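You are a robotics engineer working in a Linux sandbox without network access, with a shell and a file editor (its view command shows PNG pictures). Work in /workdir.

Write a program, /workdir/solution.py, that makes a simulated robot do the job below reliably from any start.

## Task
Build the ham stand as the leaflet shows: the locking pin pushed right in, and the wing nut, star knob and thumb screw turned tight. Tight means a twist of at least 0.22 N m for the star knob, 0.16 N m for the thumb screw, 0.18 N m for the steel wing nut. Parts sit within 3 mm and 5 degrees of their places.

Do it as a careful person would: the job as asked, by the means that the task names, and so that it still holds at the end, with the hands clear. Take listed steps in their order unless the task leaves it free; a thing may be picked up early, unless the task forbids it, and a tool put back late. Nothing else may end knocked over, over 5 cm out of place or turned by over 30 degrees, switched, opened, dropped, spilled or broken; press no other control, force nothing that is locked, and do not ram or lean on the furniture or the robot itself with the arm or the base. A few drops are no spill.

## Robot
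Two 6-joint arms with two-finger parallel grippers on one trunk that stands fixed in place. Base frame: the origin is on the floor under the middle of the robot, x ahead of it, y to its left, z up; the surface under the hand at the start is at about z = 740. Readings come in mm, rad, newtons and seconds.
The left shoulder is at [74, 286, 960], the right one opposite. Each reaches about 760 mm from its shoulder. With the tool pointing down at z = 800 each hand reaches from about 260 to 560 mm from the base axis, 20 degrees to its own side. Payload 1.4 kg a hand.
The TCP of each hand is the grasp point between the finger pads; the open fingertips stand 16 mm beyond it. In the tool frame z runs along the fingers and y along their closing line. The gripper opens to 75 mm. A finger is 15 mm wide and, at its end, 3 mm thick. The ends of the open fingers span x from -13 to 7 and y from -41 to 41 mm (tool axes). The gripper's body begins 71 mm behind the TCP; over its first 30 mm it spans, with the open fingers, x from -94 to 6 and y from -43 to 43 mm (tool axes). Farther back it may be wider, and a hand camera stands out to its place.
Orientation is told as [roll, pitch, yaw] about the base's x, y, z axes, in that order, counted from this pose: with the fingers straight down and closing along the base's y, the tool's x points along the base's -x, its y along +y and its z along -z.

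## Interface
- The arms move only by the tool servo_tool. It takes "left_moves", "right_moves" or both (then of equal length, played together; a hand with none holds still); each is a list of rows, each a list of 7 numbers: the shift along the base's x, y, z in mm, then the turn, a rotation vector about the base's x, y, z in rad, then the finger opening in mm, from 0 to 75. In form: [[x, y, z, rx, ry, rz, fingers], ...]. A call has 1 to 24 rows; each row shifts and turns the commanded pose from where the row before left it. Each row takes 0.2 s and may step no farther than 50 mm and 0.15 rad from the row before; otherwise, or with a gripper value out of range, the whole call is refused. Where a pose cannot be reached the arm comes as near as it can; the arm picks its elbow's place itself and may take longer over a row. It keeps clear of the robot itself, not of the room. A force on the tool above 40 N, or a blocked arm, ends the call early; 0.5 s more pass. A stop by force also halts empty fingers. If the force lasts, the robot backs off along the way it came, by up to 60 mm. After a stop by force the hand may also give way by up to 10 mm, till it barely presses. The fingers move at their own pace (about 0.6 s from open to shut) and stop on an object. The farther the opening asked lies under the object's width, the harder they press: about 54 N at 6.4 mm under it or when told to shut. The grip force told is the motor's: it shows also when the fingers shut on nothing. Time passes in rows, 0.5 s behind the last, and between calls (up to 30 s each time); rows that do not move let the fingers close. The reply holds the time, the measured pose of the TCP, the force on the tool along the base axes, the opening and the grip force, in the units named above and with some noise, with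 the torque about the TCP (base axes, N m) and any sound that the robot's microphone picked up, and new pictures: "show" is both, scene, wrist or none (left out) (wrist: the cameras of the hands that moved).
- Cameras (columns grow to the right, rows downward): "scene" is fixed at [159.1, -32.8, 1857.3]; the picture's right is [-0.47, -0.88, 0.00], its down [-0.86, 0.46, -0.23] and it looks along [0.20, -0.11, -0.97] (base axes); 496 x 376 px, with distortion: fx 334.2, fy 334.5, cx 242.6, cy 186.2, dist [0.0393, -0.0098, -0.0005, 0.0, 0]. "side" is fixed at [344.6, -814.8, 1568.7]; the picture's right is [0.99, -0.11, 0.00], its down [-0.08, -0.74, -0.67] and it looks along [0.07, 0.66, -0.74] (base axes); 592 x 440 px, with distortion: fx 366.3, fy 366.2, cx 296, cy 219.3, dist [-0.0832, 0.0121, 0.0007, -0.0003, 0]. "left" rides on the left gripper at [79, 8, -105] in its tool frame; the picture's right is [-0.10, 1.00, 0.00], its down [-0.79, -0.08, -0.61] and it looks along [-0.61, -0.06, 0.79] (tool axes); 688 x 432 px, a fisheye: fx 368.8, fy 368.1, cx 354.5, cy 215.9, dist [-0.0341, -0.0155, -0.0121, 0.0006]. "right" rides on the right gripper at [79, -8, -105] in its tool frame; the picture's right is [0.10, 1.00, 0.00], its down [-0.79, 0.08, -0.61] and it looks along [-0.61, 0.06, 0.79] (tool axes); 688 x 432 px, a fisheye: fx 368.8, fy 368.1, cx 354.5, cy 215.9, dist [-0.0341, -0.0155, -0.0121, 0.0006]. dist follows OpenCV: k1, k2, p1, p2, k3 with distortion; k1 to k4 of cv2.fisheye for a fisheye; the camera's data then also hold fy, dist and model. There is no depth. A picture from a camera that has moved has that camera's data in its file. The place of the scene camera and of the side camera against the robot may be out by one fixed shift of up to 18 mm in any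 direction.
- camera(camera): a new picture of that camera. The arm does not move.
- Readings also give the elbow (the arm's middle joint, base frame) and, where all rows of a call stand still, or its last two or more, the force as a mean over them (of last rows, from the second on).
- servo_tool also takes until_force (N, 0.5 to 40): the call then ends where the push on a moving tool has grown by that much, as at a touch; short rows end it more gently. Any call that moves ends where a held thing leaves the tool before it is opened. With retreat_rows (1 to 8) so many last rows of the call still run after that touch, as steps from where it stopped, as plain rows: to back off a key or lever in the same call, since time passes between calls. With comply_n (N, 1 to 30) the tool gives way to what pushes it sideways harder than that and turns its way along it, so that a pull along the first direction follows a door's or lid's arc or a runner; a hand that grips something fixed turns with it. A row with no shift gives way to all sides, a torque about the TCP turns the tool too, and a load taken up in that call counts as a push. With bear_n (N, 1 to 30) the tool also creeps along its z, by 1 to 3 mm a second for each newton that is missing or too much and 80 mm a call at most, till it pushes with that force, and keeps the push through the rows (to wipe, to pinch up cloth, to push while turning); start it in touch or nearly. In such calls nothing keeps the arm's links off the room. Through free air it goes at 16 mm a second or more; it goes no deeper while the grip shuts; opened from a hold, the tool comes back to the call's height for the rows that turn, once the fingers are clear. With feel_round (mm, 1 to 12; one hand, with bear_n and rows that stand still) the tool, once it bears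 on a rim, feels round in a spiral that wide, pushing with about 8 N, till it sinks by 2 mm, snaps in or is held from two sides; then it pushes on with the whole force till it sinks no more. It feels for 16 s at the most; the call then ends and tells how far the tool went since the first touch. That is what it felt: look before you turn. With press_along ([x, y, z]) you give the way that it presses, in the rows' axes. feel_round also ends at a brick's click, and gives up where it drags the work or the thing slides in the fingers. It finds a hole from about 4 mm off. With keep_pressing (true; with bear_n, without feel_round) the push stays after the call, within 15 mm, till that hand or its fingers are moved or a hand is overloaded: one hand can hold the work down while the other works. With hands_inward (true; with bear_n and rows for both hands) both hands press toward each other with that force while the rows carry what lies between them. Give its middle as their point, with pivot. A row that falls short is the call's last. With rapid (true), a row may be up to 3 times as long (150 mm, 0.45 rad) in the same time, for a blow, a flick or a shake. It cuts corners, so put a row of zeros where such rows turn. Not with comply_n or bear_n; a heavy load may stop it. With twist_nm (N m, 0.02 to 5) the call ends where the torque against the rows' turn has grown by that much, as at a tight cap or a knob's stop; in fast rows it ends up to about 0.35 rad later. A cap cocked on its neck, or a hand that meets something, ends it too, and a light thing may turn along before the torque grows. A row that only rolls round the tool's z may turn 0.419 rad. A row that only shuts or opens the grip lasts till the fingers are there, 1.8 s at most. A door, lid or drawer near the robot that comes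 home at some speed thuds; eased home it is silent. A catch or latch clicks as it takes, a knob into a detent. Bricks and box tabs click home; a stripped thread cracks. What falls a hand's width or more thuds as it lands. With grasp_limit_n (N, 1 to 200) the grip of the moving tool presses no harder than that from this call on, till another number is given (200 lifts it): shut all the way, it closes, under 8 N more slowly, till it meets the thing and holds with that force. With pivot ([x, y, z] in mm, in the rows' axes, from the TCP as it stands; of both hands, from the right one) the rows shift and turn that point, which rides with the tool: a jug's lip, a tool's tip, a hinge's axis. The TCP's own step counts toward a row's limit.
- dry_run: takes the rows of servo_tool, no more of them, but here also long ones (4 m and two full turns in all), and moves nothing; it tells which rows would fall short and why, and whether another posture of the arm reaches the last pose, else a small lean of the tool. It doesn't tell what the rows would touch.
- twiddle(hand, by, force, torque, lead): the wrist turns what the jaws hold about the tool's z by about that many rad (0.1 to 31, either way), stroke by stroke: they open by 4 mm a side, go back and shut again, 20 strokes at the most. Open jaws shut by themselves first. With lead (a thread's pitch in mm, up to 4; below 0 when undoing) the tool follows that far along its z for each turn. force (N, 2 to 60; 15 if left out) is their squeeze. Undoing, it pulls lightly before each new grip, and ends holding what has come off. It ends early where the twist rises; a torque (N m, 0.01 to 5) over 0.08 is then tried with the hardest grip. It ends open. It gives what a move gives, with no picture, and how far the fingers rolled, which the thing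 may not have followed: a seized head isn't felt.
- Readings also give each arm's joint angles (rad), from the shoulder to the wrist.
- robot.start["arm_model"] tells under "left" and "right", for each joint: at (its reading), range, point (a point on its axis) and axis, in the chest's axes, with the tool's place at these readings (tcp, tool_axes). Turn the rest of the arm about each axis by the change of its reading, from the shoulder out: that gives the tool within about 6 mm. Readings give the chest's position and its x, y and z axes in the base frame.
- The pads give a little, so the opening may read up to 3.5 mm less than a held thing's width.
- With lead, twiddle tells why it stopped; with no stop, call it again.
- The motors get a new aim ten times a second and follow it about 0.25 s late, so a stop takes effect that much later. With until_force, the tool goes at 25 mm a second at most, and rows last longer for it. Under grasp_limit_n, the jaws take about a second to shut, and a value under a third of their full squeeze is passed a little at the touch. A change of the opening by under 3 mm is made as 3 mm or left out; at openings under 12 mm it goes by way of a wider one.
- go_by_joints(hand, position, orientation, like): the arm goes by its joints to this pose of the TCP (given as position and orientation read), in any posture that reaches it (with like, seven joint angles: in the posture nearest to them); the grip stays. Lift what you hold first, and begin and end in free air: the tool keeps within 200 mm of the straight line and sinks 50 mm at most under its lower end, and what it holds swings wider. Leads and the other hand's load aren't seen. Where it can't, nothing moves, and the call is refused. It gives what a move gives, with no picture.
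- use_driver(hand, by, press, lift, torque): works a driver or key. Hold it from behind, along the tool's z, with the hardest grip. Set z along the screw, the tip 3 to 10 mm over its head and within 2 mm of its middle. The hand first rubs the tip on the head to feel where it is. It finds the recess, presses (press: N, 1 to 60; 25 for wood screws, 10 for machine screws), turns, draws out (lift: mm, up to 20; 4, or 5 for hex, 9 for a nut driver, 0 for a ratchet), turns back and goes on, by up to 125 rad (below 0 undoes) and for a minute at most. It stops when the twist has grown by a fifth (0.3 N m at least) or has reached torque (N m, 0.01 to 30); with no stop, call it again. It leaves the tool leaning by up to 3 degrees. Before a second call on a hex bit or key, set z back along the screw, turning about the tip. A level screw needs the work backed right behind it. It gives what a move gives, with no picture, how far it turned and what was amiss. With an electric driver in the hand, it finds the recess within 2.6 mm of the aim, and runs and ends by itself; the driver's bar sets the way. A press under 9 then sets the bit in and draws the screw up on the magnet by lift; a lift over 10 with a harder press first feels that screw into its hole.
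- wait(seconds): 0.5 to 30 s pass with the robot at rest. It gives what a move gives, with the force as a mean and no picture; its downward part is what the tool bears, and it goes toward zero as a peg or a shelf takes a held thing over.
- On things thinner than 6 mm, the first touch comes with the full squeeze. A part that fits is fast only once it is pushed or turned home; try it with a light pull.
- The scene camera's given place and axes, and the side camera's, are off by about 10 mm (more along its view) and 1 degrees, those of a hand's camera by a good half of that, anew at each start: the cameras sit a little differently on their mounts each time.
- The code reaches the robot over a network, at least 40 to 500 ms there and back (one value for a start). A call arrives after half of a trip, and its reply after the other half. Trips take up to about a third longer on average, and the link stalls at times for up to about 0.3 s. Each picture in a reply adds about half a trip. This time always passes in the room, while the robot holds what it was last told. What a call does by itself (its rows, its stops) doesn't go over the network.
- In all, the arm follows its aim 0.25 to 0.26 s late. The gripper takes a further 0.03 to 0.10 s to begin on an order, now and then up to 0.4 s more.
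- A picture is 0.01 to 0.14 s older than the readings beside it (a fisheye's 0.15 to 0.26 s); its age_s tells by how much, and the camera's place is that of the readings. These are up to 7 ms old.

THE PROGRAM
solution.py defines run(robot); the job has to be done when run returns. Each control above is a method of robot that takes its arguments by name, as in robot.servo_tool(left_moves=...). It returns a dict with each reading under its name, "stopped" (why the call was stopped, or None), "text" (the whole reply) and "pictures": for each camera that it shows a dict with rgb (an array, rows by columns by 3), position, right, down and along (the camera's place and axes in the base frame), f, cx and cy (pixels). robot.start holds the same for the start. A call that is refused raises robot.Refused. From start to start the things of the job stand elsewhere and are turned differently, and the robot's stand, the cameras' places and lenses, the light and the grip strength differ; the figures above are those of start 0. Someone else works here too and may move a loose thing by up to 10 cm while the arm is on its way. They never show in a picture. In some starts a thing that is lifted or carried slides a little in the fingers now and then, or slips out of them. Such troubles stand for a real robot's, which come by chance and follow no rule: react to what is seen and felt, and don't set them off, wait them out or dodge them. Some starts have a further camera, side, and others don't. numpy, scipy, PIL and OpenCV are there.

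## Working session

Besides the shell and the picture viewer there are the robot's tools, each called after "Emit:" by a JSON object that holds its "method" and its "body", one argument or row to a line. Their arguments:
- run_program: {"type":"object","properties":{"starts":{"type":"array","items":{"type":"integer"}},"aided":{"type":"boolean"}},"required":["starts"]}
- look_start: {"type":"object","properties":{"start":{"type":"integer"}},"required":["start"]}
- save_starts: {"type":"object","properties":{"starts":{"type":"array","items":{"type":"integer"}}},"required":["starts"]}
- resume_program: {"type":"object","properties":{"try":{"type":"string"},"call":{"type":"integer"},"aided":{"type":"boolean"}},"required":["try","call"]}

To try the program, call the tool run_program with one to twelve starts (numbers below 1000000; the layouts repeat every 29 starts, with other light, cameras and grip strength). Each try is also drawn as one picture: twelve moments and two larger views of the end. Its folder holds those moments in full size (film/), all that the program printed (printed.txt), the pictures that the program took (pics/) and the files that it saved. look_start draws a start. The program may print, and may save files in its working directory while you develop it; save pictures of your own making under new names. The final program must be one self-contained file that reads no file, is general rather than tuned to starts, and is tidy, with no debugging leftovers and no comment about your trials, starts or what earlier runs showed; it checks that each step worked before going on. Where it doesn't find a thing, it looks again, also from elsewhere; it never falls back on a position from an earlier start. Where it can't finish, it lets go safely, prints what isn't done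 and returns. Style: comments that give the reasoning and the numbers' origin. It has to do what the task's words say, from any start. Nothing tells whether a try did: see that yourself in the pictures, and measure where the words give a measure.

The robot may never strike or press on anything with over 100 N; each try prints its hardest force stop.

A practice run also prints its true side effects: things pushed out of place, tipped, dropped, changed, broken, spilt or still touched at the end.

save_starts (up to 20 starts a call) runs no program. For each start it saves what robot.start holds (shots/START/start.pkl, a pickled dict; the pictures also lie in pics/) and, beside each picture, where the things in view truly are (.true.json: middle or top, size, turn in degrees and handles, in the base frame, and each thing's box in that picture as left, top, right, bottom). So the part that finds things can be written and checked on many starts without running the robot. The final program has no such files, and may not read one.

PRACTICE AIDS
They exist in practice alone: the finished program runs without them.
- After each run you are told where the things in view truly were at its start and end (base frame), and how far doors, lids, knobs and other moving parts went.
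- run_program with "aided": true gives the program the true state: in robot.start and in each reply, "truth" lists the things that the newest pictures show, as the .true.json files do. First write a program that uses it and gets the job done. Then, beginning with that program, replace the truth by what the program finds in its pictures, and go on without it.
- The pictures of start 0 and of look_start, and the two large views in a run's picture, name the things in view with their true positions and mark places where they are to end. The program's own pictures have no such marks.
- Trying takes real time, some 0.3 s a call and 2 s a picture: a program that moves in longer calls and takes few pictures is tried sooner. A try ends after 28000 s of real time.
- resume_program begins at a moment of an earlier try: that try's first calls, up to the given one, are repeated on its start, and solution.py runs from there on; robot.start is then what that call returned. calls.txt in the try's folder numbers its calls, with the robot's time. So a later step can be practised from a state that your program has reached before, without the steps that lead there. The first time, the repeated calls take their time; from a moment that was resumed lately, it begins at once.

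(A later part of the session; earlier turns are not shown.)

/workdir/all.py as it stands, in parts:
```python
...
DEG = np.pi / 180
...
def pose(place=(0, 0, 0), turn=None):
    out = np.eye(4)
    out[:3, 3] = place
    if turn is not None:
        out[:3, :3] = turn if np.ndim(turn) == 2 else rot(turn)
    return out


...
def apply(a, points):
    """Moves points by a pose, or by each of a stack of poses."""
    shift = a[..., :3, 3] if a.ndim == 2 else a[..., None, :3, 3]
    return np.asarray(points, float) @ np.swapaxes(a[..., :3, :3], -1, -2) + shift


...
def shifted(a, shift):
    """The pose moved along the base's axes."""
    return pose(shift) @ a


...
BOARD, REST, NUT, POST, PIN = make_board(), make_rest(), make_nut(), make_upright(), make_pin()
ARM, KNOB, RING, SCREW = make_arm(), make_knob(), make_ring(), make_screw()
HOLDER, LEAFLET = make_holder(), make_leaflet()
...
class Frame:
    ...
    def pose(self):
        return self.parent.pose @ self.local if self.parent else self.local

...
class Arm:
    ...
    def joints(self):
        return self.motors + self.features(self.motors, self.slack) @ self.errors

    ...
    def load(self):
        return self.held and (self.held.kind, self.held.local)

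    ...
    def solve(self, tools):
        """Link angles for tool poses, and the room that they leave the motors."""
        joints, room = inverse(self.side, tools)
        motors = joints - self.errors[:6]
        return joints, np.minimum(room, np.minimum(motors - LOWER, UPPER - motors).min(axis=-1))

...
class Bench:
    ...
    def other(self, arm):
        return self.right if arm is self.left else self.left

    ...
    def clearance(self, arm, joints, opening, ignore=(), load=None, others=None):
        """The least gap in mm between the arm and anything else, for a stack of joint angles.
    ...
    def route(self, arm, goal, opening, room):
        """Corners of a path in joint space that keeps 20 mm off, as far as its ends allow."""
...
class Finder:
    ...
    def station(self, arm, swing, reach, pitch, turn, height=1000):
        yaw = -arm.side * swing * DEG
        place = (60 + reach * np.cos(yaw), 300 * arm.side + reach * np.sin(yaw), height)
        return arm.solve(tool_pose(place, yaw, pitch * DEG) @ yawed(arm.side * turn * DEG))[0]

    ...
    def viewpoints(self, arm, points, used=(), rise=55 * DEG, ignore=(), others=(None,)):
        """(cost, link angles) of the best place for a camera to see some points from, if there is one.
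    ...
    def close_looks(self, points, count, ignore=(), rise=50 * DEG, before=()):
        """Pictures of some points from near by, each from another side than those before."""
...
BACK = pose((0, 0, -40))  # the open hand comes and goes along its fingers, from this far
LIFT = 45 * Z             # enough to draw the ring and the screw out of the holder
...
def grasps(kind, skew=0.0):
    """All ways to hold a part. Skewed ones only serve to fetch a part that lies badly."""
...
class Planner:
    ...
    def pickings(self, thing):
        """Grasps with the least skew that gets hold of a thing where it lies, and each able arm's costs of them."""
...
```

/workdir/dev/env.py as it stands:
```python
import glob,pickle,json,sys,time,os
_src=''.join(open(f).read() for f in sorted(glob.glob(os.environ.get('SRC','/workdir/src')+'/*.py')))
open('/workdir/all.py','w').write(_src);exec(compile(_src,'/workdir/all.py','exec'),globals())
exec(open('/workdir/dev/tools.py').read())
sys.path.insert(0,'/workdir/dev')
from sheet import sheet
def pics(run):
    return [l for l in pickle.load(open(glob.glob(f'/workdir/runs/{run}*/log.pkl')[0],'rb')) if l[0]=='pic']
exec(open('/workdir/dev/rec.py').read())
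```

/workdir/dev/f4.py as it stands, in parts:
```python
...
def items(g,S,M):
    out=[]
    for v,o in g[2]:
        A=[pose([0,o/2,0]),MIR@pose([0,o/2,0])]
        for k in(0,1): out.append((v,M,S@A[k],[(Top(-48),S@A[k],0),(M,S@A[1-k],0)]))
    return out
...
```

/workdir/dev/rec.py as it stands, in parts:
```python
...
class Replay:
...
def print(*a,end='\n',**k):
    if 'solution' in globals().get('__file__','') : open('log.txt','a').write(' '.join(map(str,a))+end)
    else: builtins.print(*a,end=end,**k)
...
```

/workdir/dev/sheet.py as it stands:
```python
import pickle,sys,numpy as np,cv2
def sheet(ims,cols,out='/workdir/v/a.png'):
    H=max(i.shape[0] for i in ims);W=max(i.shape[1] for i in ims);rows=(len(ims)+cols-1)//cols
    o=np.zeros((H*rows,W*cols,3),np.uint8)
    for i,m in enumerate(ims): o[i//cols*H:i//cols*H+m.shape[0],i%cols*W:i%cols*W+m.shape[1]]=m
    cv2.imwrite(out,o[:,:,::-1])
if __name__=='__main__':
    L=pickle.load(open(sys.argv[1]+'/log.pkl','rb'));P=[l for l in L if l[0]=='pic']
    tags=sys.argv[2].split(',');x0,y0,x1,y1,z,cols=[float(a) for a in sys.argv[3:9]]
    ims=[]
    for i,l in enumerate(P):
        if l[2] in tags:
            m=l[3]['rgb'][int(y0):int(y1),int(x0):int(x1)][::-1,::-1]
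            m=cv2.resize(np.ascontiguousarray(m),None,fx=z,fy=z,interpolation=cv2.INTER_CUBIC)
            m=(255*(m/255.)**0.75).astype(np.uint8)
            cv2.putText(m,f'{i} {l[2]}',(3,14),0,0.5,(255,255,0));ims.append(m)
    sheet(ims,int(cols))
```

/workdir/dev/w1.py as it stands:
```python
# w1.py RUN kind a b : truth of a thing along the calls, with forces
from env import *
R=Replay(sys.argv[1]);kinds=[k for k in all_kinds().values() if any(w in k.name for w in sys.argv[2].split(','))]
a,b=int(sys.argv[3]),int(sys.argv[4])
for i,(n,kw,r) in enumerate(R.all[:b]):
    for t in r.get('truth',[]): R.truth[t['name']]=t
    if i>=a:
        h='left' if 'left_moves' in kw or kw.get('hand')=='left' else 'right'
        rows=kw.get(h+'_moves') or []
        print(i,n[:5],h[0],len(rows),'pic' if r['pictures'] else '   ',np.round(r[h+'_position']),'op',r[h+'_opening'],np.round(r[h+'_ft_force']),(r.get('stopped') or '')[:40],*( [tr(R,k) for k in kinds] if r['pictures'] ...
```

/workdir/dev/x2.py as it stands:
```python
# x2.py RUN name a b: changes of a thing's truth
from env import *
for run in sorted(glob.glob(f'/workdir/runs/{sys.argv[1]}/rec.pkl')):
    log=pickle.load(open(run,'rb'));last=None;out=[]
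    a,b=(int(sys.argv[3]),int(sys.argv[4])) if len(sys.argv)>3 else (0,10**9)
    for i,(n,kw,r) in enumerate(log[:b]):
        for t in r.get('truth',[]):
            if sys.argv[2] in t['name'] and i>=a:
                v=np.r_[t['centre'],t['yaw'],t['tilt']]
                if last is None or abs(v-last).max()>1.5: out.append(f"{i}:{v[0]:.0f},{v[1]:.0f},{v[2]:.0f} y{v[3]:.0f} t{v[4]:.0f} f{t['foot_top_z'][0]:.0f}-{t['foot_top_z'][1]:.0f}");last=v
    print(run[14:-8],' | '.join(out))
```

```bash
cd /workdir; export OMP_NUM_THREADS=1; cat > /tmp/x3.py <<'EOF'
import sys;sys.path.insert(0,'/workdir/dev')
from env import *
run='066_start40';R=Replay(run);J=load(f'/workdir/runs/{run}/ck_placed4.pkl',R);R.log=R.all[:J.ckcall+1];B=J.bench;F=J.finder
t=B.things[ARM]
for a in B.arms:
    print(a.name,a.joints,a.opening,a.order,B.clearance(a,a.joints[None],a.opening),a.pose[:3,3])
    c,j=F.viewpoints(a,apply(t.pose,ARM.skin),[],35*DEG,(t,));print(c,j)
    try: print(B.route(a,F.station(a,-22,220,10,0,1020),a.opening,-2))
    except Trouble as e: print(e)
run='066_start39';R=Replay(run);J=load(f'/workdir/runs/{run}/ck_begin0.pkl',R);B=J.bench;P=J.hands.planner;t=B.things[SCREW]
print(t.pose, B.things[LEAFLET].pose)
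h,c=P.pickings(t);print(h[0].skew,{a.name:(np.isfinite(r).sum(),r.min()) for a,r in c.items()})
for a in B.arms:
  for sk in (0,36*DEG):
    hs=grasps(SCREW,sk) if sk else grasps(SCREW);tools=t.pose@np.array([g.tool for g in hs]);q,room=a.solve(np.array([tools,tools@BACK,shifted(tools,LIFT)]));room=room.min(0)
    i=np.flatnonzero(room>0.0);print(a.name,sk,len(i))
    for ig in ((),(B.things[LEAFLET],),(B.things[BOARD],),(B.things[HOLDER],B.things[RING])):
        if len(i):
            g=np.array([B.clearance(a,q[:2,k],hs[k].opening,(t,B.other(a),*ig)).min() for k in i[:600]]);print('  ',[x.kind.name for x in ig],np.sort(g)[-3:],room[i[g.argmax()]])
EOF
SRC=old/src_066 python /tmp/x3.py
```

```text
left [ 0.363  0.97   1.693 -1.11   0.383 -1.567] 36.3 36 [4.113] [553.996 -35.278 922.603]
1.6968547916968242 [ 0.647  0.352  2.078 -0.393  1.329 -1.772]
[array([ 0.363,  0.97 ,  1.693, -1.11 ,  0.383, -1.567]), array([ 0.425,  0.937,  1.925, -1.434,  0.533, -1.422]), array([ 0.282,  0.792,  2.008, -1.439,  0.298, -1.383]), array([-0.384, -0.178,  1.812,  1.333,  1.571, -0.   ])]
right [0.562 0.565 1.139 0.859 2.1   0.023] 0.0 0 [54.281] [ 522.933 -106.715 1003.227]
1.5300663181755818 [ 0.637  0.383  1.425  0.711  1.979 -0.316]
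[array([0.562, 0.565, 1.139, 0.859, 2.1  , 0.023]), array([-0.384, -0.178,  1.812,  1.333,  1.571, -0.   ])]
[[  0.91   -0.      0.414 641.869]
 [  0.414   0.     -0.91  162.268]
 [  0.      1.      0.    748.1  ]
 [  0.      0.      0.      1.   ]] [[   0.052    0.999    0.     708.   ]
 [  -0.999    0.052    0.    -180.   ]
 [   0.       0.       1.     740.   ]
 [   0.       0.       0.       1.   ]]
0.6283185307179586 {}
left 0 74
   [] [-12.218 -11.497 -10.481] 0.013935075096126015
   ['leaflet'] [-12.218 -11.497 -10.481] 0.013935075096126015
   ['board'] [-12.218 -11.497 -10.481] 0.013935075096126015
   ['holder', 'hoof ring'] [-0.799  1.322  1.322] 0.025588482700909188
left 0.6283185307179586 710
   [] [-5.307 -5.096 -4.821] 0.013657367414746435
   ['leaflet'] [-5.307 -5.096 -4.821] 0.013657367414746435
   ['board'] [-5.307 -5.096 -4.821] 0.013657367414746435
   ['holder', 'hoof ring'] [1.322 1.665 1.665] 0.12510252219802576
right 0 17
   [] [-52.447 -52.447 -52.447] 0.12482325824230878
   ['leaflet'] [-52.447 -52.447 -52.447] 0.12482325824230878
   ['board'] [-40.9 -40.9 -40.9] 0.09260931764287439
   ['holder', 'hoof ring'] [-52.447 -52.447 -52.447] 0.12482325824230878
right 0.6283185307179586 76
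   [] [-13.133 -12.722 -12.471] 0.03765578865248953
   ['leaflet'] [-13.133 -12.722 -12.471] 0.03765578865248953
   ['board'] [-12.174 -11.978 -11.737] 0.04836741848949755
   ['holder', 'hoof ring'] [-13.133 -12.722 -12.471] 0.03765578865248953
```

View /workdir/runs/066_start39/film.png

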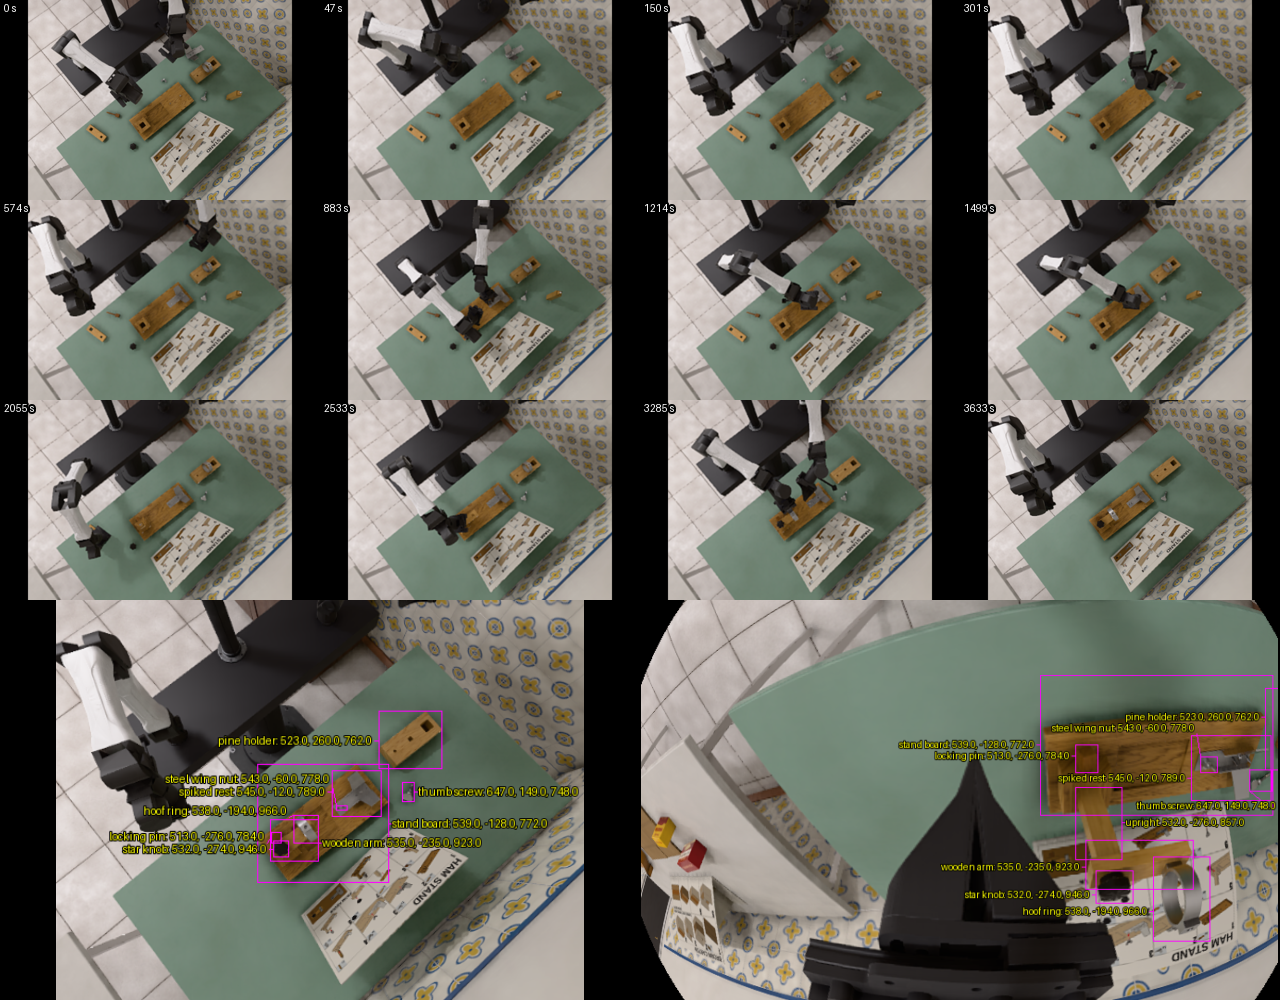

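```bash
cd /workdir; export OMP_NUM_THREADS=1; cat > /tmp/x3.py <<'EOF'
import sys;sys.path.insert(0,'/workdir/dev')
from env import *
run='066_start40';R=Replay(run);J=load(f'/workdir/runs/{run}/ck_placed4.pkl',R);R.log=R.all[:J.ckcall+1];B=J.bench;F=J.finder
t=B.things[ARM]
o=B.travel
def travel(arm,goal,*a):
    try: return o(arm,goal,*a)
    except Trouble as e: print(arm.name,goal,e);raise
B.travel=travel
R.all=R.all[:J.ckcall+1]
try: print(F.close_looks(apply(t.pose,ARM.skin),2,(t,),35*DEG))
except EndOfLog: pass
EOF
SRC=old/src_066 python /tmp/x3.py; python dev/w1.py 066_start40 arm 672 690 | cut -c1-150
```

```text
left [-0.384 -0.178  1.812  1.333  1.571 -0.   ] the left arm finds no free way
left [-0.384 -0.178  1.812  1.333  1.571 -0.   ] the left arm finds no free way
left [-0.384 -0.178  1.812  1.333  1.571 -0.   ] the left arm finds no free way
left [-0.384 -0.178  1.812  1.333  1.571 -0.   ] the left arm finds no free way
[]
672 servo r 2 pic [ 531. -107. 1008.] op 0.0 [0. 0. 0.]  wooden arm in board [108.   0. 194.] yaw 0 tilt 179 foot [924.0, 945.0] 
673 servo l 24     [549. -85. 938.] op 19.1 [-2.  1.  1.]  
674 servo l 2 pic [550. -85. 939.] op 19.1 [ 1. -0. -1.]  wooden arm in board [109.  -1. 184.] yaw -1 tilt 179 foot [914.0, 935.0] 
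675 servo r 2 pic [ 531. -108. 1008.] op 0.0 [ 0. -0.  1.]  wooden arm in board [109.  -1. 184.] yaw -1 tilt 179 foot [914.0, 935.0] 
676 servo l 1     [550. -84. 939.] op 19.1 [-0.  0. -2.]  
677 servo l 1     [550. -84. 938.] op 19.1 [ 0. -1. -1.]  
678 servo l 2     [550. -84. 938.] op 36.3 [ 0. -0.  0.]  
679 servo l 10     [551. -42. 938.] op 36.3 [ 2. -1. -3.]  
680 servo l 2 pic [550. -43. 937.] op 36.3 [-0. -0. -0.]  wooden arm in board [108.  -1. 183.] yaw 0 tilt 177 foot [909.0, 936.0] 
681 servo r 2 pic [ 531. -108. 1008.] op 0.0 [1. 0. 0.]  wooden arm in board [108.  -1. 183.] yaw 0 tilt 177 foot [909.0, 936.0] 
682 servo l 24     [600. 219. 968.] op 36.3 [3. 1. 1.]  
683 servo l 24     [ 280.  384. 1022.] op 36.3 [ 1. -0.  1.]  
684 servo r 18     [ 271. -388. 1020.] op 0.0 [ 2. -0.  1.]  
685 servo l 24     [ 469.  208. 1028.] op 0.0 [-3.  2. -1.]  
686 servo l 6     [ 493.  133. 1025.] op 0.0 [-3.  2. -3.]  
687 servo l 2 pic [ 494.  134. 1026.] op 0.0 [-1.  0. -0.]  wooden arm in board [109.  -1. 183.] yaw -1 tilt 178 foot [910.0, 936.0] 
688 servo l 24     [ 327.  369. 1030.] op 0.0 [2. 0. 1.]  
689 servo l 6     [ 278.  386. 1024.] op 0.0 [ 2. -0.  0.]  
```

```bash
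cd /workdir; export OMP_NUM_THREADS=1; python dev/w1.py 066_start36 nut 525 552 | cut -c1-190; python dev/x2.py 066_start36 nut 520 553; grep -c "slipped\|shifted" runs/06[56]_start*/log.txt; python dev/w1.py 066_start34 nut 200 210 | cut -c1-190
```

```text
525 servo r 24     [ 498. -150.  788.] op 2.5 [-4.  0.  0.] stopped in row 24 (right hand): the torq 
526 wait r 0     [ 497. -150.  788.] op 2.5 [-5. -1.  0.]  
527 go_by r 0     [ 498. -150.  788.] op 2.5 [-1.  0.  1.]  
528 servo r 1     [ 498. -150.  788.] op 2.5 [-1. -0. -0.]  
529 servo r 2     [ 498. -150.  788.] op 19.5 [ 0.  1. -0.]  
530 servo r 10     [ 496. -151.  823.] op 19.5 [ 0.  0. -2.]  
531 servo r 24     [ 490. -141.  830.] op 52.5 [-0.  0.  1.]  
532 servo r 1     [ 491. -141.  830.] op 52.5 [-0. -0.  1.]  
533 servo r 2 pic [ 491. -141.  830.] op 52.5 [0. 1. 0.]  wing nut in board [-67.5   0.2  38. ] yaw 62 tilt 0 foot [767.0, 789.0] 
534 servo r 8     [ 488. -147.  787.] op 52.5 [-2.  0.  1.]  
535 servo r 3     [ 492. -144.  789.] op 52.5 [ 2.  1. -1.]  
536 servo r 3     [ 493. -143.  791.] op 52.5 [ 3.  1. -1.]  
537 servo r 3     [ 491. -143.  790.] op 52.5 [-3. -1.  1.]  
538 servo r 2     [ 490. -143.  790.] op 34.9 [-4. -2.  0.]  
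539 servo r 4     [ 490. -144.  790.] op 34.9 [-5. -3. -1.]  
540 servo r 4     [ 490. -144.  790.] op 34.9 [-3. -1.  1.]  
541 servo r 4     [ 490. -144.  790.] op 34.9 [-6. -2. -0.]  
542 servo r 5     [ 490. -144.  790.] op 34.9 [-4. -2. -0.]  
543 servo r 5     [ 490. -145.  789.] op 34.9 [-6. -2. -1.]  
544 servo r 5     [ 490. -145.  789.] op 34.9 [-6. -2.  1.]  
545 servo r 5     [ 490. -145.  789.] op 34.9 [-5. -1.  2.]  
546 servo r 24     [ 485. -146.  790.] op 34.6 [ 3.  1. -1.]  
547 servo r 12     [ 483. -149.  790.] op 22.1 [ 2. -1.  1.] stopped in row 6 (right hand): the held  
548 wait r 0     [ 482. -150.  789.] op 21.8 [-1.  0.  0.]  
549 go_by r 0     [ 482. -150.  789.] op 21.8 [-0.  0. -0.]  
550 servo r 1     [ 482. -150.  789.] op 21.8 [-3.  0.  0.]  
551 servo r 2     [ 483. -150.  789.] op 51.9 [-2. -1. -1.]  
066_start36 520:487,-147,778 y-96 t0 f767-789 | 524:487,-147,778 y-98 t0 f767-789 | 525:487,-147,778 y158 t0 f767-789 | 540:487,-147,778 y155 t0 f767-789 | 541:487,-147,778 y153 t0 f767-789 | 542:487,-147,778 y146 t0 f767-789 | 543:487,-147,778 y139 t0 f767-789 | 544:487,-147,778 y132 t0 f767-789 | 545:487,-147,778 y125 t0 f767-788 | 546:487,-147,778 y45 t0 f767-788 | 547:488,-146,778 y47 t0 f767-788
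runs/065_start1/log.txt:2
runs/065_start10/log.txt:0
runs/065_start11/log.txt:0
runs/065_start13/log.txt:0
runs/065_start14/log.txt:0
runs/065_start16/log.txt:0
runs/065_start17/log.txt:0
runs/065_start20/log.txt:0
runs/065_start4/log.txt:0
runs/065_start5/log.txt:0
runs/066_start30/log.txt:0
runs/066_start31/log.txt:0
runs/066_start34/log.txt:2
runs/066_start36/log.txt:0
runs/066_start37/log.txt:0
runs/066_start39/log.txt:0
runs/066_start40/log.txt:0
runs/066_start43/log.txt:0
runs/066_start44/log.txt:0
runs/066_start46/log.txt:0
runs/066_start48/log.txt:0
runs/066_start51/log.txt:0
200 servo r 3     [ 522. -390.  761.] op 51.5 [ 1.  0. -2.]  
201 servo r 3     [ 521. -390.  762.] op 51.5 [ 1. -1. -1.]  
202 servo r 3     [ 523. -390.  761.] op 51.5 [-1. -1.  0.]  
203 servo r 2     [ 523. -390.  761.] op 34.3 [-0. -1. -0.]  
204 servo r 10     [ 526. -390.  809.] op 34.3 [-0.  1. -1.]  
205 servo r 2 pic [ 525. -390.  808.] op 34.3 [-0.  0. -1.]  wing nut in board [369.6  28.6  55. ] yaw -161 tilt 89 foot [783.0, 807.0] 
206 servo r 24     [ 342. -240.  811.] op 34.3 [ 2. -0.  0.]  
207 servo r 7     [ 313. -235.  806.] op 0.0 [ 2. -0. -0.] stopped in row 7 (right hand): the held  
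208 wait r 0     [ 314. -235.  805.] op 0.0 [ 0.  0. -0.]  
209 go_by r 0     [ 314. -235.  805.] op 0.0 [ 0. -0.  1.]  
```

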